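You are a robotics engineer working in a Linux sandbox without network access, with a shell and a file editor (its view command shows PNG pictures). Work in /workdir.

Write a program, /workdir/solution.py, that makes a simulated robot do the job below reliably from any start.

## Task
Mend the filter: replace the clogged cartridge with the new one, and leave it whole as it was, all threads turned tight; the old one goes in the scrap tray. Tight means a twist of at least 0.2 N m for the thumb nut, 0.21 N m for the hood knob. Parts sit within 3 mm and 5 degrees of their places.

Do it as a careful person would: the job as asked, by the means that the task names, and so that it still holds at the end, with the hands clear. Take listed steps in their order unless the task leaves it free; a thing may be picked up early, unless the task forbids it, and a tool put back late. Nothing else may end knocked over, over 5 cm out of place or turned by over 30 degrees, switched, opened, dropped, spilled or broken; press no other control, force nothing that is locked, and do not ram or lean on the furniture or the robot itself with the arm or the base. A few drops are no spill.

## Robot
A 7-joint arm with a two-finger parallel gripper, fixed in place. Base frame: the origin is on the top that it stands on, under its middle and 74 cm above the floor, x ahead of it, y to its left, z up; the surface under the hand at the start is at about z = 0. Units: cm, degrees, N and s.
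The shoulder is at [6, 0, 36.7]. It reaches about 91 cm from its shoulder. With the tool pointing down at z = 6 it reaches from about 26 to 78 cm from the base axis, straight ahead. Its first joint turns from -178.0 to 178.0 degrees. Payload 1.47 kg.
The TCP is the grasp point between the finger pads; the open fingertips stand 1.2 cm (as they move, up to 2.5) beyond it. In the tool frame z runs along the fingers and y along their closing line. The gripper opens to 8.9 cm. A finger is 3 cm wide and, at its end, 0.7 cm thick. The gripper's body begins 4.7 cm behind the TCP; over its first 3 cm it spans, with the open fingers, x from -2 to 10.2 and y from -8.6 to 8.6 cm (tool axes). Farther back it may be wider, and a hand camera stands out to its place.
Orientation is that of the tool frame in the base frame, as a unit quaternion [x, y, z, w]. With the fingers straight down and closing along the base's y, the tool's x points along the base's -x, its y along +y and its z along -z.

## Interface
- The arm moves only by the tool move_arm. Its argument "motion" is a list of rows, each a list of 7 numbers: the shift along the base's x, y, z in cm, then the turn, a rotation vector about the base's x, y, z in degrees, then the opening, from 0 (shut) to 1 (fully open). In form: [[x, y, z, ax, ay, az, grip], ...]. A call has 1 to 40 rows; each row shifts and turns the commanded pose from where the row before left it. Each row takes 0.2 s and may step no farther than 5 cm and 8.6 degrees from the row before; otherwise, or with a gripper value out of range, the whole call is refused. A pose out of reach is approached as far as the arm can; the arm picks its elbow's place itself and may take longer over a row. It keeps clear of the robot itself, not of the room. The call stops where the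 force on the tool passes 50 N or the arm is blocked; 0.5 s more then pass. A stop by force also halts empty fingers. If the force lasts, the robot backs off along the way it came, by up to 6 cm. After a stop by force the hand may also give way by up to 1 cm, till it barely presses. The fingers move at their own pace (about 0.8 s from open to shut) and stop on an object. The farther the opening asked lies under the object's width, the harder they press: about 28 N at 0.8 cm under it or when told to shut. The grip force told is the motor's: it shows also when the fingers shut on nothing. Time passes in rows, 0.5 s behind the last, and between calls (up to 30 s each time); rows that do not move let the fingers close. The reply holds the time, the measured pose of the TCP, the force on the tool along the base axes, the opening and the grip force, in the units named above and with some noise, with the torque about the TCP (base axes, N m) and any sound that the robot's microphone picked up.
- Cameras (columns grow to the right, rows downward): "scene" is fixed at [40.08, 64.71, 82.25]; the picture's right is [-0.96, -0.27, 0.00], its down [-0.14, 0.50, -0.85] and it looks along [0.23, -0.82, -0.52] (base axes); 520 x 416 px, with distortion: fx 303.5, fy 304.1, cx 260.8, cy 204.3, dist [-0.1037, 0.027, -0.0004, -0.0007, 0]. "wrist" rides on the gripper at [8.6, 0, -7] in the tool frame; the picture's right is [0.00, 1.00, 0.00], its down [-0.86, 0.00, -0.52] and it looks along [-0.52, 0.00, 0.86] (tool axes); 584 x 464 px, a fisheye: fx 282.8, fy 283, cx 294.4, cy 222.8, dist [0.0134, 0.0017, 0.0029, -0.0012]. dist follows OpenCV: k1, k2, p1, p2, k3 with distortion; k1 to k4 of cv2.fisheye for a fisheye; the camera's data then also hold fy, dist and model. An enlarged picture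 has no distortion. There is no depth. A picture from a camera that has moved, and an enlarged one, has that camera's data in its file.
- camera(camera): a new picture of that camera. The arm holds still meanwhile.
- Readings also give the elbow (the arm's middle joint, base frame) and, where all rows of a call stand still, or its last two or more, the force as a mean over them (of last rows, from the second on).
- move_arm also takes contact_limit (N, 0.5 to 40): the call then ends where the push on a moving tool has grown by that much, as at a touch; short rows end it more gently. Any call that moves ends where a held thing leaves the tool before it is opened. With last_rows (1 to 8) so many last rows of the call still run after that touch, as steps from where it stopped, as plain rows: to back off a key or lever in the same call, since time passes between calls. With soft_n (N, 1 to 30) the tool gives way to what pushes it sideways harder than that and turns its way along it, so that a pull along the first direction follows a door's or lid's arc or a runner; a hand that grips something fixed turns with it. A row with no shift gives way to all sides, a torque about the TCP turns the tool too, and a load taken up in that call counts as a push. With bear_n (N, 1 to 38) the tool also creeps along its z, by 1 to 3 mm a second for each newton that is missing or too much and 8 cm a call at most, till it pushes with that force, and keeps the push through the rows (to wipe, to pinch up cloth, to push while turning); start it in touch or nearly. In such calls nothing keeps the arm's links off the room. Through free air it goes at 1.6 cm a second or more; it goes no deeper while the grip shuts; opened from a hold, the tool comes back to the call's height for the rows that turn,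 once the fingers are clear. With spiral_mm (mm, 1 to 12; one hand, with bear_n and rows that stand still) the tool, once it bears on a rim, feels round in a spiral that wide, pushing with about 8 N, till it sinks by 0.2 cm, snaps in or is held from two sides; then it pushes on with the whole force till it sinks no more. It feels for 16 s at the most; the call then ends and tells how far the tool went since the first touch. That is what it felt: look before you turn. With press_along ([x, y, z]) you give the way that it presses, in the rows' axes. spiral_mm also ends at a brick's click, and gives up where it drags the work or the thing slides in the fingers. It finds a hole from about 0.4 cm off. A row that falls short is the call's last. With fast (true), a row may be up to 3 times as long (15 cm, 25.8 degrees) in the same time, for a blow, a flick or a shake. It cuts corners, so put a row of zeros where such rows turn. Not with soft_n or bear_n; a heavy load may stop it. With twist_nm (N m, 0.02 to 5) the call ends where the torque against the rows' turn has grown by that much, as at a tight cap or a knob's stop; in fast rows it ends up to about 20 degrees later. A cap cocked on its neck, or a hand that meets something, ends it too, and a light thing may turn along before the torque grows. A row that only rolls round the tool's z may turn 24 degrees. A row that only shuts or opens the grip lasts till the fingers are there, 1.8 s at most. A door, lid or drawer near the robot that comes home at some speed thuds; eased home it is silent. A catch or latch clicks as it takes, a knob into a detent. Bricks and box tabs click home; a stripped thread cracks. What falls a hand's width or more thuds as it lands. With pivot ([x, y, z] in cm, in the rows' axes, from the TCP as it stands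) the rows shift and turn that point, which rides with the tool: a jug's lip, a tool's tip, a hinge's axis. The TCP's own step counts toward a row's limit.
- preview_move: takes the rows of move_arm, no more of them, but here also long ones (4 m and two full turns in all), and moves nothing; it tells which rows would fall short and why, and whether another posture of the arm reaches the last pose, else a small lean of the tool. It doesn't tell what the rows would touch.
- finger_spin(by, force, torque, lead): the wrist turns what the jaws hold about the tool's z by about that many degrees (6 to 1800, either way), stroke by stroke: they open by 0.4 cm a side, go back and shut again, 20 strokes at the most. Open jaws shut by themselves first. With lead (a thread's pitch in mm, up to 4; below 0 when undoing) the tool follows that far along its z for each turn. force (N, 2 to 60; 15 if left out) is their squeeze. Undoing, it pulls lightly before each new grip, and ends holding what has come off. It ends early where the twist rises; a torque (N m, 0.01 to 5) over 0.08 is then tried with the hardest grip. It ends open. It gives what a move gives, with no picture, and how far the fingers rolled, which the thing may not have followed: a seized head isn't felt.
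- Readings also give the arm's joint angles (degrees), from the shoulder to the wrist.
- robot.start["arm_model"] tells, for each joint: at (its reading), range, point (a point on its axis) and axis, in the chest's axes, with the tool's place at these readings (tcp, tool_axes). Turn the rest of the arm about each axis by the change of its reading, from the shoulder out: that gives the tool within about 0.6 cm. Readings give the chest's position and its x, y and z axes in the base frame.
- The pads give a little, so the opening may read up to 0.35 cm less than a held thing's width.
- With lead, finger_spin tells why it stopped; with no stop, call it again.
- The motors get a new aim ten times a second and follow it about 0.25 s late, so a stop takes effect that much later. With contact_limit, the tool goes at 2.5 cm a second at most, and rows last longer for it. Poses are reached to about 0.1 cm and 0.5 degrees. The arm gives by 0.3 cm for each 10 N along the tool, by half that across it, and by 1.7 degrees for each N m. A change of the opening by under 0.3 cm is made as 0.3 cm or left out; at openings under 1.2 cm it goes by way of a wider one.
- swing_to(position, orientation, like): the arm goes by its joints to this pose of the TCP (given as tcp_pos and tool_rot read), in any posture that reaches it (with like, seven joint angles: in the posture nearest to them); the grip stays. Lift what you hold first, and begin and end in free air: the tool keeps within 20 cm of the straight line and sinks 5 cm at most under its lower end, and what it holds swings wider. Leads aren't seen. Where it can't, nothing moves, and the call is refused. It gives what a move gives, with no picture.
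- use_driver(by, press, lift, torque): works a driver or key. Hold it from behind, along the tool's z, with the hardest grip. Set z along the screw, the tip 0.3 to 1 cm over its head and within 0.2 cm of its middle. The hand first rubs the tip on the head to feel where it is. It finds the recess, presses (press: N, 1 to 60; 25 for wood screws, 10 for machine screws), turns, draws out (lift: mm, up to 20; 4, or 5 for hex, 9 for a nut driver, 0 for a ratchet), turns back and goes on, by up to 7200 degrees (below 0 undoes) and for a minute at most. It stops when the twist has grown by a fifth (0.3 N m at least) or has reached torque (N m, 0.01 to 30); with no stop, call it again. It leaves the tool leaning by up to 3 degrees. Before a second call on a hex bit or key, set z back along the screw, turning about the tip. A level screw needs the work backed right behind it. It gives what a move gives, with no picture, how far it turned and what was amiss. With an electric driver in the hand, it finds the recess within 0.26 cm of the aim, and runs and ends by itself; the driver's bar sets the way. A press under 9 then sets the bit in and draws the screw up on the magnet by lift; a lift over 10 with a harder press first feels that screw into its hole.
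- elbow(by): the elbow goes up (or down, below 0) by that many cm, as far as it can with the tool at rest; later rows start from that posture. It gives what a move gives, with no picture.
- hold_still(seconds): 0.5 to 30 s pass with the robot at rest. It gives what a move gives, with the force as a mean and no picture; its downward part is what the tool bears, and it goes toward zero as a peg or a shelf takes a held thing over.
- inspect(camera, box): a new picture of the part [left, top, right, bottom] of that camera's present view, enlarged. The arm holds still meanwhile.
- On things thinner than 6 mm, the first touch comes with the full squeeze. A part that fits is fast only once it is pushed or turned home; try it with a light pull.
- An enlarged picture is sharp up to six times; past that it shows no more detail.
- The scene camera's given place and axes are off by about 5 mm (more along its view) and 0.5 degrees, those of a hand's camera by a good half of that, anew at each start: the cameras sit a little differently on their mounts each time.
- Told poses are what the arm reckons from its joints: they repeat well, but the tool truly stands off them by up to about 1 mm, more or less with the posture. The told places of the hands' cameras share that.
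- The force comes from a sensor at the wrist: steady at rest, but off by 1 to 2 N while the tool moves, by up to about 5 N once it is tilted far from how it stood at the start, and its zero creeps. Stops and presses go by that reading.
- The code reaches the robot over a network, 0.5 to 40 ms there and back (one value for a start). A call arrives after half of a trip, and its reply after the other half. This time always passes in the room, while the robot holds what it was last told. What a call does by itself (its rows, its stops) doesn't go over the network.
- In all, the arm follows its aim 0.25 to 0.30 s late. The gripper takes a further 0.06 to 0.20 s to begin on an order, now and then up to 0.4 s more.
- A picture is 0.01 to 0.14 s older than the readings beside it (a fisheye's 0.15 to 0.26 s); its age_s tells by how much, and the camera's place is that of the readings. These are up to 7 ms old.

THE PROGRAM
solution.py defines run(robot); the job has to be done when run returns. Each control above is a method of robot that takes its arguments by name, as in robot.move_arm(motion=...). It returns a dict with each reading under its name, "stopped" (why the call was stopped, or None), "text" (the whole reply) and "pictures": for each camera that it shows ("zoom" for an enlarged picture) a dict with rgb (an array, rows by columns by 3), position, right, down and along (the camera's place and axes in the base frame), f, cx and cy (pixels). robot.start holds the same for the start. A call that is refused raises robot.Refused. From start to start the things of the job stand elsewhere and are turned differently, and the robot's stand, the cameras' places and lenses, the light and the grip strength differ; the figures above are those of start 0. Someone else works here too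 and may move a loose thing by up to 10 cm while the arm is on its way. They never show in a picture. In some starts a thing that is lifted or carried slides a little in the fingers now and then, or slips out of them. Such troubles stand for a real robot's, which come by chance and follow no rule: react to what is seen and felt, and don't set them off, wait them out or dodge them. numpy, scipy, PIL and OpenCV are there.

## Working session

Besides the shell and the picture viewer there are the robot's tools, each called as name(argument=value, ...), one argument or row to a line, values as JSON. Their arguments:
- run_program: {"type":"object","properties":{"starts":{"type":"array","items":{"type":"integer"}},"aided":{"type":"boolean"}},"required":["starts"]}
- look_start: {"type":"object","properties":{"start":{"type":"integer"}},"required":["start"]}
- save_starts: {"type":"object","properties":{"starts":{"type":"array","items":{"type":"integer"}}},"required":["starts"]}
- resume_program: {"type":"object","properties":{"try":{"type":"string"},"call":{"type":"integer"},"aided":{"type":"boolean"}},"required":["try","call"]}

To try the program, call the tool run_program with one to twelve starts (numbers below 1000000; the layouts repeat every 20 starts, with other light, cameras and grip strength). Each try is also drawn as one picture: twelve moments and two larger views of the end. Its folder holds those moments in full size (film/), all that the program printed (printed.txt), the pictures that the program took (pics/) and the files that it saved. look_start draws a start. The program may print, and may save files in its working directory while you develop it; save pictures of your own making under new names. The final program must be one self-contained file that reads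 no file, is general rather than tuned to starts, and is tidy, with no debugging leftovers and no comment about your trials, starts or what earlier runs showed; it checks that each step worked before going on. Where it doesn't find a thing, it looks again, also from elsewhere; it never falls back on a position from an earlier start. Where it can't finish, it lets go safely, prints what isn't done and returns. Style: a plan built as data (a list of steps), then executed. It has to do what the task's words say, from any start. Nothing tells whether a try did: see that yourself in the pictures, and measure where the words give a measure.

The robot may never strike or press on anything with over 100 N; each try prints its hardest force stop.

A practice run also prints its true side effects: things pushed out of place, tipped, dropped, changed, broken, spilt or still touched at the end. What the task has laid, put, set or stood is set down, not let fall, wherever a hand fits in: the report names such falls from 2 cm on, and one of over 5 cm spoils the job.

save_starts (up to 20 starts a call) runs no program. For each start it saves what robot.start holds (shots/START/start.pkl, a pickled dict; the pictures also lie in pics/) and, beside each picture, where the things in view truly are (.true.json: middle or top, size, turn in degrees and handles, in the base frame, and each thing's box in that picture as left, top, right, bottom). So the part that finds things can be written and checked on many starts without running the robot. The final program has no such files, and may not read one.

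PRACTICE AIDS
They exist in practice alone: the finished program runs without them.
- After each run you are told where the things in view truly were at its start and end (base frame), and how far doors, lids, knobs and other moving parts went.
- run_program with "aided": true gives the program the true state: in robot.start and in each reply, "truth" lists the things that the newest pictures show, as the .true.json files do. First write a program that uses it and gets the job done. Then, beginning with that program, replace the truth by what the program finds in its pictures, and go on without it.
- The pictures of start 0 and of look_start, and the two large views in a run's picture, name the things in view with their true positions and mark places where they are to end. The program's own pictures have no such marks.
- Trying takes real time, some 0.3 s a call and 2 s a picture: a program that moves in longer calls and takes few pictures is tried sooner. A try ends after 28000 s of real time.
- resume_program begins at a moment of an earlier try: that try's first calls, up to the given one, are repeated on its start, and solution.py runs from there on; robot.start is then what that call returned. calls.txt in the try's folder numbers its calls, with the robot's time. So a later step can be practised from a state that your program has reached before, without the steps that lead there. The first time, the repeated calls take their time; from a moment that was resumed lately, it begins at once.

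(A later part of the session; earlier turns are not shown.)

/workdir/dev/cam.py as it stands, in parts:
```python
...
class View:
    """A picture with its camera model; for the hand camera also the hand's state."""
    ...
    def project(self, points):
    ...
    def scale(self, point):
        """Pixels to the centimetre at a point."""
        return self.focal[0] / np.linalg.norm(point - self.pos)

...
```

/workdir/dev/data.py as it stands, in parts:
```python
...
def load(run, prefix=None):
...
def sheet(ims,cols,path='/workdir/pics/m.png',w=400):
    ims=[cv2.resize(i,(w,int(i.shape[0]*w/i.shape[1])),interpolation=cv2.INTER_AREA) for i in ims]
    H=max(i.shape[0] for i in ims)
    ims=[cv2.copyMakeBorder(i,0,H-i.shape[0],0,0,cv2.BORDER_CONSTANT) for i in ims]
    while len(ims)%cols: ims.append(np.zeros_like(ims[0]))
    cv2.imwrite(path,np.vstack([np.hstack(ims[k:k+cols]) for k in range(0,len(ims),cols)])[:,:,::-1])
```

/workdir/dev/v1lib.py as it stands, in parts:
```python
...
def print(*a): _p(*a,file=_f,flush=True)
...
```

View /workdir/pics/m.png

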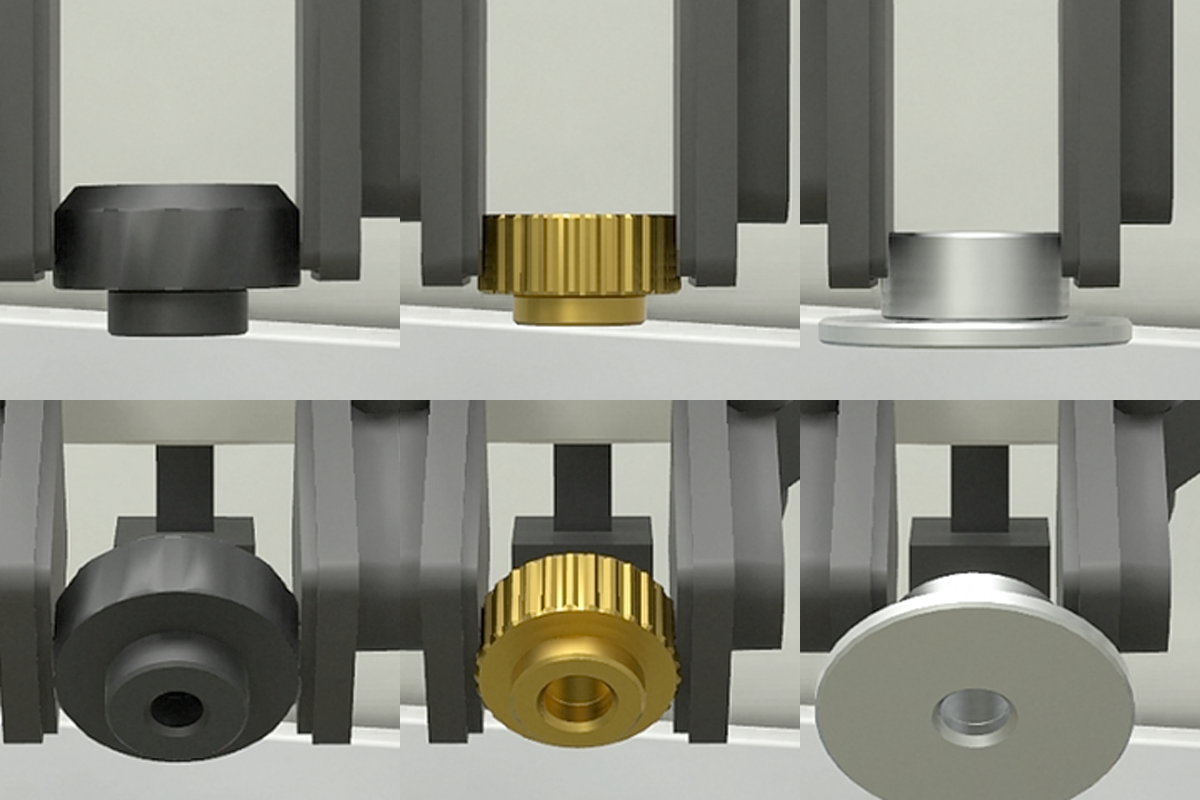

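```bash
cd /workdir; ls; ls dev runs; cat dev/v1lib.py; cat dev/v2.py
```

```text
dev
pics
runs
shots
solution.py
start0
dev:
base.py
cam.py
data.py
dots.py
e1.py
e10.py
e11.py
e2.py
e3.py
e4.py
e5.py
e6.py
e7.py
e8.py
e9.py
edge.py
h.py
mont.py
mounts.pkl
t1.py
t2.py
t3.py
v1.py
v1lib.py
v2.py

runs:
002_start0
003_start0
004_start0
005_start0
006_start0
007_start0
008_start0
009_start0
010_start0
011_start1
011_start2
011_start4
012_start4
013_start10
013_start11
013_start12
013_start13
013_start15
013_start17
013_start3
013_start5
013_start6
013_start7
013_start8
013_start9
014_start9
015_start17
016_start5
import pickle, time
import cv2
import numpy as np
from scipy.spatial.transform import Rotation

FULL = 8.9
def upright(h):
    c, s = np.cos(np.radians(h)), np.sin(np.radians(h))
    return Rotation.from_matrix([[c, s, 0], [s, -c, 0], [0, 0, -1]])
def bearing(p): return float(np.degrees(np.arctan2(p[1], p[0])))
def wrap(a): return (a + 180) % 360 - 180
LOG=[]
_p=print
_f=open('dbg.txt','w')
def print(*a): _p(*a,file=_f,flush=True)
class Arm:
    def __init__(self, robot):
        self.robot, self.now = robot, robot.start
        self.pos, self.rot = self.tcp, self.tool
        self.gap = FULL; self.heading=0
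    @property
    def tcp(self): return np.array(self.now['tcp_pos'], float)
    @property
    def tool(self): return Rotation.from_quat(self.now['tool_rot'])
    def show(s, tag):
        r = s.now
        x=s.tool.apply([1,0,0])
        known=('clock','tcp_pos','tool_rot','wrist_force','wrist_torque','opening','finger_force','joint angles','elbow','chest','joints allow','mean force')
        extra=[l[:100] for l in r['text'].split('\n') if not l.startswith(known)]
        print(' ',tag, 't',r['clock'], 'p',r['tcp_pos'], 'h',round(bearing(x),1), 'F',r.get('mean force',r['wrist_force']),'T',r['wrist_torque'],'o',r['opening'],'gf',r['finger_force'],*extra)
    def swing(self, p, h):
        az = bearing(p)
        self.now = self.robot.swing_to(position=list(map(float,p)), orientation=upright(h).as_quat().tolist(), like=[az, 0, 0, 120, 0, 60, az - h])
        self.pos, self.rot, self.heading = np.array(p, float), upright(h), h
        self.show('swing')
    def move(self, p=None, h=None, gap=None, step=3.5, rest=1, tag='move', **limits):
        p = self.pos if p is None else np.array(p, float)
        h = self.heading if h is None else h
        if gap is not None: self.gap = gap
        g = float(np.clip(self.gap / FULL, 0, 1))
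        shift, turn = p - self.pos, h - self.heading
        fix = np.degrees((upright(self.heading) * self.rot.inv()).as_rotvec())
        rows=[]
        if np.linalg.norm(fix) > 0.05: rows.append([0,0,0,*fix,g])
        pure = np.linalg.norm(shift) < 0.5
        n = max(1, int(np.ceil(max(np.linalg.norm(shift) / step, abs(turn) / (23 if pure else 8.4)))))
        rows += [[*(shift / n), 0, 0, turn / n, g]] * n + [[0] * 6 + [g]] * rest
        for i in range(0, len(rows), 40):
            self.now = self.robot.move_arm(motion=np.array(rows[i:i + 40], float).tolist(), **limits)
            if self.now['stopped']: break
        if not self.now['stopped']:
            self.pos, self.rot, self.heading = p, upright(h), h
        elif "row's line" in self.now['stopped']:
            d = shift / max(np.linalg.norm(shift),1e-9)
            self.pos = self.pos + d * np.dot(self.tcp - self.pos, d); self.rot = upright(h); self.heading=h
        else:
            self.pos, self.rot = self.tcp, self.tool
            got = bearing(self.rot.apply([1, 0, 0]))
            mid=(self.heading + h) / 2
            self.heading = mid + wrap(got - mid)
        self.show(tag)
        return bool(self.now['stopped'])
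    def look(self, tag, point=None, radius=3.5):
        if point is None:
            r = self.robot.camera(camera='wrist'); pic=r['pictures']['wrist']
        else:
            c=self.robot.start['pictures']['wrist']
            q = self.tool.inv().apply(np.array(point) - self.tcp) - [8.6, 0, -7]
            v = np.array([q[1], q @ [-.855, 0, -.518], q @ [-.518, 0, .855]])
            th = np.arctan2(np.hypot(*v[:2]), v[2]); uv = [c['cx'], c['cy']] + c['f'] * th * v[:2] / np.hypot(*v[:2])
            w = max(c['f'] * radius / np.linalg.norm(v), 49)
            box=[int(max(0,uv[0]-w)), int(max(0,uv[1]-w)), int(min(584,uv[0]+w)), int(min(464,uv[1]+w))]
            r = self.robot.inspect(camera='wrist', box=box); pic=r['pictures']['zoom']
        LOG.append(dict(tag=tag, pic={k:(v if k!='rgb' else cv2.imencode('.png',v)[1]) for k,v in pic.items()}, truth=r['truth'], tcp=self.now['tcp_pos'], rot=self.now['tool_rot'], opening=self.now['opening'], clock=self.now['clock']))
        for t in r['truth']:
            old=TRUTH.get(t['name']); TRUTH[t['name']]=t
            if old and 'centre' in t and (np.linalg.norm(np.subtract(old['centre'],t['centre']))>0.15 or abs(old['tilt']-t['tilt'])>0): print('      TRUTH',tag,t['name'],t['centre'],'yaw',t['yaw'],'tilt',t['tilt'], 'rel', np.round(self.tool.inv().apply(np.subtract(t['centre'],self.tcp)),2))
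        return r
TRUTH={}
# name: grip width, height, TCP over foot, seat, pitch
P={'hood knob':(3.2,1.9,2.9,12.1,0.1),'filter hood':(5.8,9.1,8.5,3.0,0),'thumb nut':(2.6,1.4,2.8,9.9,0.125),'clamp disc':(2.4,1.4,2.95,8.5,0),'clogged cartridge':(4.0,5.5,6.0,3.0,0),'new cartridge':(4.0,5.5,6.0,3.0,0)}
class Lost(Exception): pass
def run(robot):
    try: job(robot)
    except Lost as e: _p('LOST',e)
    finally: pickle.dump(LOG,open('log.pkl','wb'))
def unit(h): return np.array([np.cos(np.radians(h)),np.sin(np.radians(h))])
def job(robot):
    a=Arm(robot)
    for t in robot.start['truth']: TRUTH[t['name']]=t
    F=np.array(TRUTH['filter hood']['centre'][:2]); az=bearing(F)
    yaw=TRUTH['filter hood']['yaw']; front=wrap(yaw-90)
    fr=unit(front); side=np.array([fr[1],-fr[0]])
    H=az+np.clip(wrap(front-az),-80,80)
    def near(h,p,lim=140): return bearing(p)+np.clip(wrap(h-bearing(p)),-lim,lim)
    a.swing([*F,34],az); a.move(rest=1); a.look('survey')
    for dh in (-100,100):
        a.move([*F,32],az+dh); a.look('survey')
    for dh,z in ((100,18),(33,24),(-33,18),(-100,24)):
        a.move([*F,z],az+dh,rest=2); a.look('calib',[*F,12.1],4)
    a.move([*F,19],az,gap=0); a.move([*F,16],step=0.2,contact_limit=3,rest=0,tag='touch'); a.move([*F,19])
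    spots={}
    def check(name,what):
        if a.now['stopped'] and 'left the tool' in a.now['stopped'] or a.now['finger_force']<5:
            p=a.tcp; a.now=robot.hold_still(seconds=3); a.pos=a.tcp; a.move([*a.pos[:2],30],rest=2); a.look('lost '+name)
            robot.camera(camera='scene'); t=TRUTH[name]; a.look('lostzoom '+name,t['centre'],5)
            t=TRUTH[name]
            _p('SLIP',name,what,'tcp-F',np.round(p-[*F,0],1),'lands',np.round(np.array(t['centre'])-[*F,0],1),'tilt',t['tilt'])
            return False
        return True
    def ok(name):
        t=TRUTH[name]; return t['tilt']<3 and abs(t['foot_top_z'][0])<0.2
    def grip(name):
        a.move(gap=P[name][0]-0.3,tag='shut'); 
    def spot(name):
        best=None
        for ang in range(-150,100,6):
            for rad in np.arange(10,22,1.):
                p=F+rad*unit(front+ang)
                if not 30<np.linalg.norm(p)<72 or np.dot(p-F,fr)>17 or np.dot(p-F,fr)<-7: continue
                others=[(np.array(TRUTH['new cartridge']['centre'][:2]),10),(F-16.5*side+1.5*fr,12.5)]+[(q,12.5 if 'hood' in (n[-4:],name[-4:]) and 'hood knob' not in (n,name) else 7.5) for n,q in spots.items()]
                c=min(np.linalg.norm(p-q)-d for q,d in others)
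                s=min(c,0.5)*10-rad
                if best is None or s>best[0]: best=(s,p)
        spots[name]=best[1]; return best[1]
    def park(name,xy,h,floor=0):
        w,hh,up,seat,_=P[name]
        for p,st,tag in (([*F,13.6+up],1.5,'lift'),([*xy,13.6+up],3.5,'across'),([*xy,floor+up+1.5],3.5,'down')):
            if tag=='across' and abs(h-a.heading)>1:
                a.move(h=h,rest=0,tag='turn')
                if not check(name,'turn'): return False
            a.move(p,step=st,tag=tag,rest=0)
            if not check(name,tag): return False
        a.move([*xy,floor+up-1],step=0.3,contact_limit=3,rest=0,tag='setdown')
        if not check(name,'setdown'): return False
        a.move(gap=w+1.6); a.move([*xy,hh+9],rest=2); a.look('bench '+name,[*xy,hh]); a.move([*xy,20])
        return True
    for name in ('hood knob','filter hood','thumb nut','clamp disc','clogged cartridge'):
        print('OFF',name)
        w,h,up,seat,pitch=P[name]; z=seat+up
        if name=='clogged cartridge':
            a.move([*F,22],H,rest=2); a.look('tray'); xy=np.array(TRUTH['scrap tray']['centre'][:2]); hd=H
            if np.linalg.norm(xy)<28: xy=xy*27.5/np.linalg.norm(xy)
        else:
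            xy=spot(name); hd=near(bearing(xy-F),F)
        a.move([*F,20],az-90 if pitch else hd,gap=min(w+1.6,FULL),rest=2); a.look('rod '+name,[*F,seat+h],4)
        a.move([*F,z+2.5]); a.move([*F,z],step=0.5,contact_limit=5,rest=0)
        if pitch:
            for i in range(18):
                a.move(gap=0 if i==0 else w-0.3,tag='shut',rest=0); z+=pitch/2
                a.move([*F,z],az+90,tag='undo',rest=0)
                if i>=9:
                    if not a.move([*F,z+0.7],step=0.12,contact_limit=5,rest=0,tag='pull'): break
                    a.move([*F,z],rest=0)
                a.move(gap=w+1.0,rest=0); a.move(h=az-90,rest=0)
        else: grip(name)
        if not park(name,xy,hd,0.4 if name[2]=='o' and name[0]=='c' else 0):
            if name!='clogged cartridge' and not ok(name): raise Lost(name)
            spots[name]=np.array(TRUTH[name]['centre'][:2])
    for name in ('new cartridge','clamp disc','thumb nut','filter hood','hood knob'):
        print('ON',name)
        w,h,up,seat,pitch=P[name]
        for k in range(5):
            a.move([*a.pos[:2],20])
            xy=np.array(TRUTH[name]['centre'][:2]); hh=near(bearing(xy-F),xy)
            if name=='new cartridge' and np.dot(xy-F,fr)<-3: hh=near(bearing(side if np.dot(xy-F,side)>0 else -side),xy,160)
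            a.move([*xy,20],hh,gap=min(w+2,FULL),rest=2); a.look('find '+name)
            if np.linalg.norm(np.array(TRUTH[name]['centre'][:2])-xy)>0.5: _p('MOVED',name,'by find',xy,TRUTH[name]); continue
            a.move([*xy,h+7],rest=2); a.look('bench '+name,[*xy,h])
            if np.linalg.norm(np.array(TRUTH[name]['centre'][:2])-xy)>0.5: _p('MOVED',name,'by hover',xy,TRUTH[name]); continue
            a.move([*xy,up],step=0.5,contact_limit=4,rest=0); grip(name)
            if a.now['finger_force']<5:
                a.move(gap=w+2); a.move([*xy,22]); a.look('missed '+name); _p('MISSED',name,xy,TRUTH[name]); continue
            lost=False
            for p,st,tag in (([*xy,13.8+up],3.5,'lift'),([*F,13.8+up],3.5,'across')):
                a.move(p,step=st,tag=tag,rest=0 if tag=='lift' else 1)
                if not check(name,'on '+tag): lost=True; break
            if not lost and pitch:
                a.move(h=az+90,tag='turn'); lost=not check(name,'on turn')
            if not lost:
                a.look('hand '+name, a.tcp+[0,0,h*0.7-up], 4.5 if h>5 else 3.2)
                t=TRUTH[name]; rel=a.tool.inv().apply(np.subtract(t['centre'],a.tcp))
                if abs(rel[0])>0.17 or abs(rel[2]-up+h/2)>0.17 or t['tilt']>1: _p('SLID',name,np.round([rel[0],rel[2]-up+h/2],2),'tilt',t['tilt'])
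                off=np.array(t['centre'][:2])-a.tcp[:2]
                if np.linalg.norm(off)<0.15: off*=0
                else: a.move([*(F-off),13.8+up])
                a.move([*(F-off),seat+up-1],step=0.5,contact_limit=5,rest=0,tag='insert')
                lost=not check(name,'insert')
            if not lost: break
            if abs(TRUTH[name]['foot_top_z'][0]-seat)<0.1 and not pitch: break
            if not ok(name): raise Lost(name)
        a.look('seated '+name,[*F,seat+h],4)
        if TRUTH[name]['foot_top_z'][0]>seat+(0.9 if pitch else 0.1): raise Lost('not seated %s'%TRUTH[name])
        if pitch:
            z=a.pos[2]
            for i in range(18):
                z-=pitch/2
                if a.move([*F,z],az-90,twist_nm=0.12,rest=0,tag='screw'): break
                a.move(gap=w+1.0,rest=0); a.move(h=az+90,rest=0); a.move(gap=w-0.3,tag='shut',rest=0)
            a.move(gap=w+1.0); a.move(h=az+60); a.move(gap=0)
            for i in range(14): a.move(h=a.heading-3,rest=0,tag='tight')
        a.move(gap=min(w+1.6,FULL)); a.move([*F,20]); a.move(h=H,rest=2); a.look('done '+name,[*F,seat+h],4)
    a.move([*F,30]); a.look('end')
    _p('FINISHED')
```

```bash
cd /workdir/dev; cat cam.py dots.py edge.py data.py t1.py t2.py
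```

```text
import cv2
import numpy as np
from scipy import ndimage
from scipy.optimize import least_squares
from scipy.spatial.transform import Rotation

UP = np.array([0.0, 0.0, 1.0])


def unit(v):
    return v / np.maximum(np.linalg.norm(v, axis=-1, keepdims=True), 1e-9)


def towards(degrees):
    """The level unit vector of a compass angle in the base frame."""
    a = np.radians(degrees)
    return np.stack([np.cos(a), np.sin(a), np.zeros_like(a)], axis=-1)


def bearing(v):
    return float(np.degrees(np.arctan2(v[1], v[0])))


def wrap(degrees, period=360):
    return (degrees + period / 2) % period - period / 2


def at_height(point, z):
    return np.array([point[0], point[1], z], float)


def apart(a, b):
    return float(np.hypot(a[0] - b[0], a[1] - b[1]))


class View:
    """A picture with its camera model; for the hand camera also the hand's state."""

    def __init__(self, picture, reading=None, mount=None):
        self.picture = picture
        self.rgb = picture["rgb"]
        self.focal = np.array([picture["f"], picture.get("fy", picture["f"])])
        self.centre = np.array([picture["cx"], picture["cy"]])
        self.dist = np.array(picture.get("dist", np.zeros(5)), float)
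        self.fisheye = picture.get("model") == "fisheye"
        self.tool = None
        if reading is not None:
            self.tcp = np.array(reading["tcp_pos"], float)
            self.tool = Rotation.from_quat(reading["tool_rot"])
            self.opening = reading["opening"]
        self.set_mount(mount)

    def set_mount(self, mount):
        """Corrects the camera's told pose by a shift and a turn in the tool's axes."""
        self.pos = np.array(self.picture["position"], float)
        self.axes = np.array([self.picture[k] for k in ("right", "down", "along")], float)
        if mount is not None:
            self.pos = self.pos + self.tool.apply(mount[:3])
            self.axes = Rotation.from_rotvec(self.tool.apply(mount[3:])).apply(self.axes)

    def project(self, points):
        local = (np.asarray(points, float) - self.pos) @ self.axes.T
        xy, depth, k = local[..., :2], local[..., 2:], self.dist
        if self.fisheye:
            off = np.maximum(np.linalg.norm(xy, axis=-1, keepdims=True), 1e-9)
            angle = np.minimum(np.arctan2(off, depth), 1.6)
            xy = xy / off * angle * np.polyval([k[3], k[2], k[1], k[0], 1], angle ** 2)
        else:
            xy = xy / np.maximum(depth, 1e-3)
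            if k.any():
                r2 = np.minimum((xy ** 2).sum(axis=-1, keepdims=True), 2.0)
                xy = xy * np.polyval([k[4], k[1], k[0], 1], r2)
        return xy * self.focal + self.centre

    def rays(self, pixels):
        xy = (np.asarray(pixels, float) - self.centre) / self.focal
        k = self.dist
        bend = [k[3], k[2], k[1], k[0], 1] if self.fisheye else [k[4], k[1], k[0], 1]
        seen = np.maximum(np.linalg.norm(xy, axis=-1, keepdims=True), 1e-9)
        true = seen
        for _ in range(8):
            true = seen / np.polyval(bend, true ** 2)
        angle = true if self.fisheye else np.arctan(true)
        return np.concatenate([xy / seen * np.sin(angle), np.cos(angle)], axis=-1) @ self.axes

    def on_plane(self, pixels, point, normal=UP):
        rays = self.rays(pixels)
        slope = rays @ normal
        slope = np.where(np.abs(slope) < 1e-6, 1e-6, slope)
        return self.pos + rays * (np.dot(point - self.pos, normal) / slope)[..., None]

    def scale(self, point):
        """Pixels to the centimetre at a point."""
        return self.focal[0] / np.linalg.norm(point - self.pos)

    def inside(self, pixels, margin=1):
        h, w = self.rgb.shape[:2]
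        u, v = pixels[..., 0], pixels[..., 1]
        return (u >= margin) & (u <= w - 1 - margin) & (v >= margin) & (v <= h - 1 - margin)


def sample(image, pixels):
    """The image's values at any array of pixel positions."""
    flat = np.asarray(pixels, np.float32).reshape(-1, 2)
    rows = -(-len(flat) // 1024)
    padded = np.zeros((rows * 1024, 2), np.float32)
    padded[:len(flat)] = flat
    out = cv2.remap(image, padded.reshape(rows, 1024, 2), None, cv2.INTER_LINEAR, borderMode=cv2.BORDER_REPLICATE)
    return out.reshape(rows * 1024, -1)[:len(flat)].reshape(np.shape(pixels)[:-1] + image.shape[2:])
VENT_RING = 2.31
def vents(view, top, normal=UP, reach=2.0):
    """The ring of twelve vent dots on the hood's top near a guessed middle.

    Returns the ring's middle on that plane, and the dots' pixels and angles."""
    scale = view.scale(top)
    blue = cv2.GaussianBlur(view.rgb[..., 2].astype(np.float32), (0, 0), max(1.0, 0.03 * scale))
    size = 2 * int(0.33 * scale) + 1
    ground = cv2.morphologyEx(blue, cv2.MORPH_CLOSE, np.ones((size, size), np.uint8))
    dark = 1 - blue / np.maximum(ground, 1)
    labels, count = ndimage.label(dark > 0.22)
    facing = abs(np.dot(unit(top - view.pos), normal))
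    pixels = []
    for i, box in enumerate(ndimage.find_objects(labels), 1):
        blob = labels[box] == i
        area = blob.sum() / scale ** 2 / facing
        if 0.04 < area < 0.25 and max(blob.shape) < 0.62 * scale and blob.mean() > 0.55:
            row, col = ndimage.center_of_mass(np.minimum(dark[box], 0.4) * blob - 0.2 * blob)
            pixels.append([box[1].start + col, box[0].start + row])
    if len(pixels) < 5:
        return None
    pixels = np.array(pixels)
    east = unit(np.array([1.0, 0, 0]) - normal[0] * normal)
    plane = np.array([east, np.cross(normal, east)])
    flat = (view.on_plane(pixels, top, normal) - top) @ plane.T
    grid = np.arange(-reach, reach + 0.01, 0.07)
    middles = np.stack(np.meshgrid(grid, grid), axis=-1).reshape(-1, 2)
    offsets = flat - middles[:, None]
    votes = np.exp(-((np.linalg.norm(offsets, axis=-1) - VENT_RING) / 0.2) ** 2)
    pattern = (votes * np.exp(12j * np.arctan2(offsets[..., 1], offsets[..., 0]))).sum(axis=1)
    best = np.argmax(np.abs(pattern))
    phase = np.degrees(np.angle(pattern[best])) / 12
    angles = np.degrees(np.arctan2(offsets[best, :, 1], offsets[best, :, 0]))
    misfit = wrap(angles - phase, 30)
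    keep = (votes[best] > 0.2) & (np.abs(misfit) < 7)
    if keep.sum() < 5:
        return None
    return top + middles[best] @ plane, pixels[keep], (angles - misfit)[keep], phase
def finger_reach(opening):
    """How far the fingertips stand beyond the TCP."""
    return float(np.interp(opening, [0, 1.8, 3.0, 4.5, 6.3, 8.9], [2.5, 2.53, 2.49, 2.37, 2.05, 1.24]))


def behind_hand(view, points):
    """Which points the fingers or the gripper's body hide from the hand camera."""
    if view.tool is None:
        return np.zeros(points.shape[:-1], bool)
    to_tool = view.tool.as_matrix()
    eye, ends = (view.pos - view.tcp) @ to_tool, (points - view.tcp) @ to_tool
    half, tip = view.opening / 2, finger_reach(view.opening)
    hidden = np.zeros(points.shape[:-1], bool)
    blocks = [([-2.5, -7.5, -12], [2.6, 7.5, -4.3])]
    for side in (-1, 1):
        for wide, outer, end in ((1.6, 1.3, tip + 0.1), (1.6, 2.6, tip - 2.6), (1.8, 4.5, tip - 4.8)):
            inner = half + 0.1
            y0, y1 = sorted((side * inner, side * (half + outer)))
            blocks.append(([-wide, y0, -6], [wide, y1, end]))
    span = ends - eye
    span = np.where(np.abs(span) < 1e-9, 1e-9, span)
    for low, high in blocks:
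        a, b = (np.array(low) - eye) / span, (np.array(high) - eye) / span
        enter, leave = np.minimum(a, b).max(axis=-1), np.maximum(a, b).min(axis=-1)
        hidden |= (enter < leave) & (enter < 1) & (leave > 0)
    return hidden


def outline(part, foot, axis, view, spacing=0.2):
    """The part's visible edges, as offsets from its foot and their directions."""
    to_eye = view.pos - foot
    rise = to_eye @ axis
    level = to_eye - rise * axis
    away = np.linalg.norm(level)
    frame = np.array([unit(level), np.cross(axis, unit(level)), axis])
    points, tangents = [], []

    def circle(radius, z, limit):
        angles = np.linspace(-limit, limit, int(2 * limit * radius / min(spacing, radius / 3.5)) + 1, endpoint=False)
        c, s = np.cos(angles), np.sin(angles)
        points.append(np.stack([radius * c, radius * s, z + 0 * c], axis=1))
        tangents.append(np.stack([-s, c, 0 * c], axis=1))

    for radius, low, high in part.drums:
        limit = np.arccos(min(1.0, radius / max(away, 1e-6)))
        circle(radius, low, np.pi if rise < low else limit)
        circle(radius, high, np.pi if rise > high else limit)
        z = np.arange(low + spacing, high - spacing / 2, 1.5 * spacing)
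        for angle in (-limit, limit) if limit > 0.3 else ():
            points.append(np.stack([radius * np.cos(angle) + 0 * z, radius * np.sin(angle) + 0 * z, z], axis=1))
            tangents.append(np.tile(UP, (len(z), 1)))
    for radius, z in part.rings:
        if (rise > z) == (z > 0):
            circle(radius, z, np.pi)
    points, tangents = np.concatenate(points), np.concatenate(tangents)
    sight = points[:, None] + unit(np.array([away, 0, rise]) - points)[:, None] * np.arange(0.05, 4, 0.1)[:, None]
    seen = np.ones(len(points), bool)
    for radius, low, high in part.drums:
        within = (np.hypot(sight[..., 0], sight[..., 1]) < radius - 0.03) & (sight[..., 2] > low + 0.01) & (sight[..., 2] < high - 0.01)
        seen &= ~within.any(axis=1)
    points, tangents = points[seen] @ frame, tangents[seen] @ frame
    seen = ~behind_hand(view, foot + points) & view.inside(view.project(foot + points), 3)
    return points[seen], tangents[seen]


def normals(view, points, tangents):
    along = unit(view.project(points + 0.02 * tangents) - view.project(points))
    return along[:, ::-1] * [1, -1]


class Edges:
    """The colour gradients of a picture, at a blur given in pixels."""

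    def __init__(self, view, blur):
        tone = cv2.GaussianBlur(np.log(view.rgb.astype(np.float32) + 20), (0, 0), blur)
        gx, gy = (cv2.Sobel(tone, cv2.CV_32F, *d, ksize=1) * blur / 2 for d in ((1, 0), (0, 1)))
        self.tensor = np.dstack([(gx * gx).mean(axis=2), (gx * gy).mean(axis=2), (gy * gy).mean(axis=2)])

    def across(self, pixels, normal):
        """How much stronger the gradient is along a normal than at right angles to it."""
        xx, xy, yy = np.moveaxis(sample(self.tensor, pixels), -1, 0)
        nx, ny = normal[..., 0], normal[..., 1]
        along = np.maximum(xx * nx * nx + 2 * xy * nx * ny + yy * ny * ny, 0)
        return np.sqrt(along) - 1.5 * np.sqrt(np.maximum(xx + yy - along, 0))


def slide(part, foot, axis, view, edges, shifts):
    """The best of the given shifts of a pose, with how well the outline matches there."""
    points, tangents = outline(part, foot, axis, view, 0.3)
    if len(points) < 15:
        return 0.0, foot
    normal = normals(view, foot + points, tangents)
    pixels = view.project(foot + shifts[:, None] + points)
    score = (np.tanh(edges.across(pixels, normal) / 0.03) * view.inside(pixels)).mean(axis=1)
    return float(score.max()), foot + shifts[score.argmax()]


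def snap(part, pose, start, view, edges, firmness):
    """Refines the parameters of pose(parameters) -> foot, axis until the outline lies on edges.

    Returns the parameters and the share of the outline that found an edge."""
    x, share = np.array(start, float), 0.0
    for width in (0.22, 0.14, 0.08, 0.05):
        foot, axis = pose(x)
        points, tangents = outline(part, foot, axis, view)
        if len(points) < 20:
            return x, 0.0
        scale = view.scale(foot + axis * part.height / 2)
        normal, pixels = normals(view, foot + points, tangents), view.project(foot + points)
        steps = np.linspace(-1, 1, 31) * max(width * scale, 3.0)
        strength = edges.across(pixels[:, None] + steps[:, None] * normal[:, None], normal[:, None])
        peak = np.zeros(strength.shape, bool)
        peak[:, 1:-1] = (strength[:, 1:-1] >= strength[:, :-2]) & (strength[:, 1:-1] >= strength[:, 2:])
        rated = np.sqrt(np.maximum(strength, 0)) * peak * np.exp(-(steps / steps[-1]) ** 2)
        pick = rated.argmax(axis=1)
        weight = np.clip(strength[np.arange(len(pick)), pick] / 0.02, 0, 1) * (rated.max(axis=1) > 0)
        goal = pixels + steps[pick, None] * normal

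        def misses(y):
            new_foot, new_axis = pose(y)
            turn = Rotation.from_rotvec(np.cross(axis, new_axis))
            return ((view.project(new_foot + turn.apply(points)) - goal) * normal).sum(axis=1) / scale

        x = least_squares(lambda y: np.r_[misses(y) * weight, (y - start) * firmness], x,
                          loss="cauchy", f_scale=width / 3, max_nfev=12).x
        share = float(np.mean((np.abs(misses(x)) < max(0.045, 1.5 / scale)) * np.minimum(2 * weight, 1)))
    return x, share
import pickle, glob, cv2, numpy as np
def load(run, prefix=None):
    L=pickle.load(open(run+'/log.pkl','rb')); out=[]
    for e in L:
        if prefix and not e['tag'].startswith(prefix): continue
        e['pic']['rgb']=cv2.imdecode(e['pic']['rgb'],cv2.IMREAD_COLOR)
        e['reading']=dict(tcp_pos=e['tcp'],tool_rot=e['rot'],opening=e['opening'])
        e['T']={t['name']:t for t in e['truth']}
        out.append(e)
    return out
RUNS=sorted(glob.glob('/workdir/runs/011_*')+glob.glob('/workdir/runs/013_*'))
def sheet(ims,cols,path='/workdir/pics/m.png',w=400):
    ims=[cv2.resize(i,(w,int(i.shape[0]*w/i.shape[1])),interpolation=cv2.INTER_AREA) for i in ims]
    H=max(i.shape[0] for i in ims)
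    ims=[cv2.copyMakeBorder(i,0,H-i.shape[0],0,0,cv2.BORDER_CONSTANT) for i in ims]
    while len(ims)%cols: ims.append(np.zeros_like(ims[0]))
    cv2.imwrite(path,np.vstack([np.hstack(ims[k:k+cols]) for k in range(0,len(ims),cols)])[:,:,::-1])
exec(open('dev/cam.py').read()); exec(open('dev/data.py').read()); exec(open('dev/dots.py').read())
import re
M={}
for run in RUNS:
    E=load(run,'calib'); F=np.array(E[0]['T']['filter hood']['centre']); F[2]=12.1
    V=[View(e['pic'],e['reading']) for e in E]
    D=[vents(v,F+[0.5,-0.4,0]) for v in V]
    ph=D[0][3]
    def res(x,free):
        out=[]
        for v,d in zip(V,D):
            v.set_mount(x[:6]); ang=ph+np.round((d[2]-ph)/30)*30+x[8]
            out.append((v.project(at_height(x[6:8],12.1)+(x[9] if free else VENT_RING)*towards(ang))-d[1]).ravel())
        return np.concatenate(out+[x[:3]/0.3*0.3,x[3:6]/0.006*0.3])
    r=least_squares(res,np.r_[np.zeros(6),F[:2],0,VENT_RING],args=(True,),x_scale=[.1]*3+[.005]*3+[.1,.1,1,.1]); x=r.x
    z=float(re.search(r'touch t .*? p \[.*?, .*?, (.*?)\]',open(run+'/dbg.txt' if '013' in run else run+'/printed.txt').read()).group(1))
    print(run[-8:],[len(d[1]) for d in D],'rms %.2f'%np.sqrt(np.mean(r.fun**2)),np.round(x[:3],2),np.round(np.degrees(x[3:6]),2),'dF',np.round(x[6:8]-F[:2],3),'ph %.1f ring %.3f'%(ph+x[8],x[9]),z)
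    M[run]=x
pickle.dump(M,open('dev/mounts.pkl','wb'))
for f in ('cam','data','dots','edge'): exec(open('dev/%s.py'%f).read())
from types import SimpleNamespace as NS
M=pickle.load(open('dev/mounts.pkl','rb'))
PARTS={'hood knob':NS(height=1.9,drums=[(1.6,0,1.6)],rings=[(1.38,1.9),(0.35,0)]),
'thumb nut':NS(height=1.4,drums=[(1.27,0,1.4)],rings=[(0.45,1.4),(0.45,0)]),
'clamp disc':NS(height=1.4,drums=[(2.0,0,0.25),(1.2,0.25,1.4)],rings=[(0.45,1.4),(0.45,0)]),
'new cartridge':NS(height=5.5,drums=[(2.0,0,5.5)],rings=[(0.85,5.5),(0.85,0)]),
'filter hood':NS(height=9.1,drums=[(2.9,0,9.1)],rings=[(0.37,9.1),(2.7,0)])}
def draw(v,part,foot,axis,crop=3.2):
    im=v.rgb.copy(); p,t=outline(part,foot,axis,v,0.1)
    c=v.project(foot+axis*part.height*0.6); w=int(crop*v.scale(foot+axis*part.height/2)); k=400/(2*w)
    A=np.array([[k,0,200-k*c[0]],[0,k,200-k*c[1]]]); im=cv2.warpAffine(im,A,(400,400),flags=cv2.INTER_LINEAR)
    im=(255*(im/255.)**0.75).astype(np.uint8)
    for u in v.project(foot+p): 
        u=A@[*u,1]; cv2.circle(im,(int(u[0]*8),int(u[1]*8)),5,(255,0,255),-1,shift=3)
    return im
if __name__=='__main__':
  ims=[]
  for run in (RUNS[8+2],):
   for kind in ('bench','hand'):
    for name in ('hood knob','thumb nut','clamp disc','new cartridge'):
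        e=load(run,kind+' '+name)[-1]; v=View(e['pic'],e['reading'],M[run][:6]); part=PARTS[name]
        foot=np.array(e['T'][name]['centre'])-[0,0,part.height/2]
        if kind=='bench': foot[2]=0
        x,s=snap(part,lambda y:(foot+[y[0],y[1],y[2]*(kind=='hand')],UP),[0,0,0],v,Edges(v,1.5),0.01)
        print(name,kind,np.round(x,2),round(s,2))
        ims.append(draw(v,part,foot+x,UP,3.6 if 'cart' in name else 2.3))
  sheet(ims,4)
```

```bash
cd /workdir; cat dev/t3.py; cat shots/0/pics/*scene.true.json | head -150; ls shots/0 shots/0/pics runs/013_start5
```

```text
__name__='x'
exec(open('dev/t2.py').read())
from scipy.optimize import minimize
MK={'hood knob':(lambda d:NS(height=d[4],drums=[(d[0],d[1],d[2])],rings=[(d[3],d[4])]),[1.6,0.4,1.65,1.4,1.9],[0,1,2,3]),
'thumb nut':(lambda d:NS(height=1.4,drums=[(d[0],d[1],1.4)],rings=[(d[2],1.4)]),[1.27,0.35,0.47],[0,1,2]),
'clamp disc':(lambda d:NS(height=1.4,drums=[(d[0],d[4],d[1]),(d[2],d[1],1.4)],rings=[(d[3],1.4)]),[2.0,0.25,1.2,0.46,0],[0,1,2,3,4]),
'new cartridge':(lambda d:NS(height=5.5,drums=[(d[0],d[2],5.5)],rings=[(d[1],5.5)]),[2.0,0.85,0],[0,1,2])}
for name,(mk,d,free) in MK.items():
    d=np.array(d); S=[]
    for run in RUNS[::2]:
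        for e in load(run,'bench '+name)[-1:]:
            v=View(e['pic'],e['reading'],M[run][:6]); foot=at_height(e['T'][name]['centre'],0)
            if e['T'][name]['tilt']==0: S.append([v,Edges(v,1.5),foot,foot.copy()])
    for it in range(3):
        sh=[]
        for s in S:
            x,q=snap(mk(d),lambda y:(s[2]+[*y,0],UP),[0,0],s[0],s[1],0.01); s[2]=s[2]+[*x,0]; sh.append(q)
        for k in free:
            sc=[]; grid=np.arange(-0.12,0.121,0.015)
            for g in grid:
                dd=d.copy(); dd[k]+=g; tot=0
                for v,E,foot,_ in S:
                    p,t=outline(mk(dd),foot,UP,v); tot+=np.tanh(E.across(v.project(foot+p),normals(v,foot+p,t))/0.08).mean()
                sc.append(tot)
            d[k]+=grid[np.argmax(sc)]
    print(name,np.round(d,3),np.round(sh,2))
{"time_s": 0.0, "things": [{"name": "new cartridge", "centre": [56.0, -16.3, 2.8], "size": [4.0, 4.0, 5.5], "yaw": 97.0, "tilt": 0, "foot_top_z": [0.0, 5.5], "box": [277, 264, 289, 282]}, {"name": "filter hood", "centre": [46.0, -12.0, 7.6], "size": [5.8, 5.8, 9.1], "yaw": 180.0, "tilt": 0, "foot_top_z": [3.0, 12.1], "box": [299, 261, 319, 291]}, {"name": "hood knob", "centre": [46.0, -12.0, 13.1], "size": [3.2, 3.2, 1.9], "yaw": 180.0, "tilt": 0, "foot_top_z": [12.1, 14.0], "box": [306, 260, 316, 268]}, {"name": "scrap", "top": [29.5, -10.5, 0.4], "size": [12.4, 9.4], "yaw": 180.0}, {"name": "leaflet", "centre": [20.7, -29.2, 13.3], "size": [42.0, 19.3, 26.5], "yaw": -177.0, "tilt": 0, "foot_top_z": [0.0, 26.5], "box": [323, 200, 453, 296]}, {"name": "scrap tray", "centre": [29.5, -10.5, 1.5], "size": [13.0, 10.0, 3.0], "yaw": 180.0, "tilt": 0, "foot_top_z": [0.0, 3.0], "box": [334, 284, 377, 320]}]}runs/013_start5:
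calls.txt
dbg.txt
film
film.png
log.pkl
pics
printed.txt
solution.py

shots/0:
pics
start.pkl

shots/0/pics:
000_scene.json
000_scene.png
000_scene.true.json
000_wrist.json
000_wrist.png
000_wrist.true.json
```

View /workdir/start0/pics/000_scene.png

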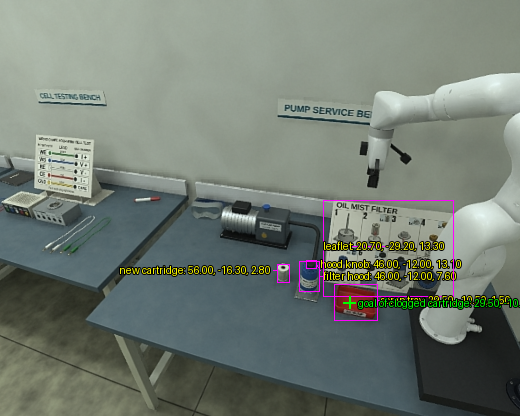

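```bash
cd /workdir; cat > /tmp/a.py <<'E'
exec(open('dev/cam.py').read()); exec(open('dev/data.py').read())
import json
ims=[]
for s in range(20):
    st=pickle.load(open(f'shots/{s}/start.pkl','rb'))
    T={t['name']:t for t in json.load(open(f'shots/{s}/pics/000_scene.true.json'))['things']}
    v=View(st['pictures']['scene']); F=T['filter hood']['centre']
    c=v.project(F); k=8/v.scale(np.array(F))*0.6
    A=np.array([[k,0,200-k*c[0]],[0,k,150-k*c[1]]]); im=cv2.warpAffine(v.rgb,A,(400,300))
    cv2.putText(im,str(s),(5,20),0,0.7,(255,255,0),2); ims.append(im)
    print(s,F,np.round(v.pos),round(v.scale(np.array(F)),2),st['tcp_pos'],[t['name'] for t in json.load(open(f'shots/{s}/pics/000_wrist.true.json'))['things']])
sheet(ims,4)
E
python3 /tmp/a.py
```

```text
0 [46.0, -12.0, 7.6] [40. 65. 82.] 2.83 [30.19, -34.01, 36.85] ['new cartridge', 'filter hood', 'hood knob', 'scrap', 'leaflet', 'scrap tray']
1 [56.0, -7.0, 7.6] [22. 50. 66.] 3.3 [43.36, -16.17, 41.0] ['new cartridge', 'filter hood', 'hood knob', 'scrap', 'leaflet', 'scrap tray']
2 [41.0, 3.0, 7.6] [ 5. 65. 66.] 2.43 [41.26, 20.97, 35.53] ['new cartridge', 'filter hood', 'hood knob', 'scrap', 'scrap tray']
3 [41.0, -17.0, 7.6] [ 5. 65. 66.] 2.7 [44.65, -12.29, 33.27] ['new cartridge', 'filter hood', 'hood knob', 'scrap', 'scrap tray', 'leaflet']
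4 [43.1, -33.2, 7.6] [ 22. -50.  66.] 4.48 [43.08, -17.09, 36.12] ['new cartridge', 'filter hood', 'hood knob', 'scrap']
5 [46.0, -12.0, 7.6] [40. 65. 66.] 3.11 [40.17, 18.28, 41.29] ['new cartridge', 'filter hood', 'hood knob', 'scrap']
6 [46.0, -17.0, 7.6] [ 40. -50.  66.] 3.31 [38.72, 3.87, 38.09] ['new cartridge', 'filter hood', 'hood knob', 'scrap', 'scrap tray']
7 [51.0, -12.0, 7.6] [ 5. 50. 82.] 2.38 [37.4, -30.03, 41.56] ['new cartridge', 'filter hood', 'hood knob', 'scrap', 'leaflet']
8 [51.0, -7.0, 7.6] [40. 65. 82.] 2.6 [34.07, -32.01, 39.28] ['new cartridge', 'filter hood', 'hood knob', 'scrap', 'leaflet']
9 [46.0, -12.0, 7.6] [ 5. 50. 82.] 2.19 [35.87, -29.26, 42.04] ['new cartridge', 'filter hood', 'hood knob', 'scrap', 'leaflet']
10 [46.0, -17.0, 7.6] [40. 65. 66.] 2.29 [16.98, -37.67, 36.59] ['new cartridge', 'filter hood', 'hood knob', 'scrap', 'leaflet', 'scrap tray']
11 [46.0, -17.0, 7.6] [40. 50. 66.] 2.49 [16.35, -34.48, 36.46] ['new cartridge', 'filter hood', 'hood knob', 'scrap', 'leaflet', 'scrap tray']
12 [56.0, -2.0, 7.6] [ 5. 50. 66.] 2.67 [35.35, -29.87, 42.45] ['new cartridge', 'filter hood', 'hood knob', 'scrap', 'leaflet']
13 [51.0, 3.0, 7.6] [22. 65. 66.] 3.2 [46.19, -2.97, 32.23] ['new cartridge', 'filter hood', 'hood knob', 'scrap', 'scrap tray', 'leaflet']
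14 [46.0, -7.0, 7.6] [40. 65. 66.] 3.2 [37.6, -19.33, 38.9] ['new cartridge', 'filter hood', 'hood knob', 'scrap', 'leaflet', 'scrap tray']
15 [56.0, -2.0, 7.6] [ 5. 50. 66.] 2.79 [37.74, -10.37, 40.76] ['new cartridge', 'filter hood', 'hood knob', 'scrap', 'leaflet', 'scrap tray']
16 [46.0, -7.0, 7.6] [ 5. 65. 82.] 2.24 [39.97, 25.68, 41.49] ['new cartridge', 'filter hood', 'hood knob', 'scrap']
17 [51.0, -7.0, 7.6] [40. 65. 66.] 2.47 [37.89, 9.82, 39.14] ['new cartridge', 'filter hood', 'hood knob', 'scrap', 'scrap tray']
18 [56.0, -17.0, 7.6] [40. 65. 66.] 2.5 [45.52, 8.05, 33.22] ['new cartridge', 'filter hood', 'hood knob', 'scrap', 'scrap tray']
19 [46.0, -17.0, 7.6] [40. 50. 66.] 3.3 [30.73, -25.49, 32.22] ['new cartridge', 'filter hood', 'hood knob', 'scrap', 'leaflet', 'scrap tray']
```

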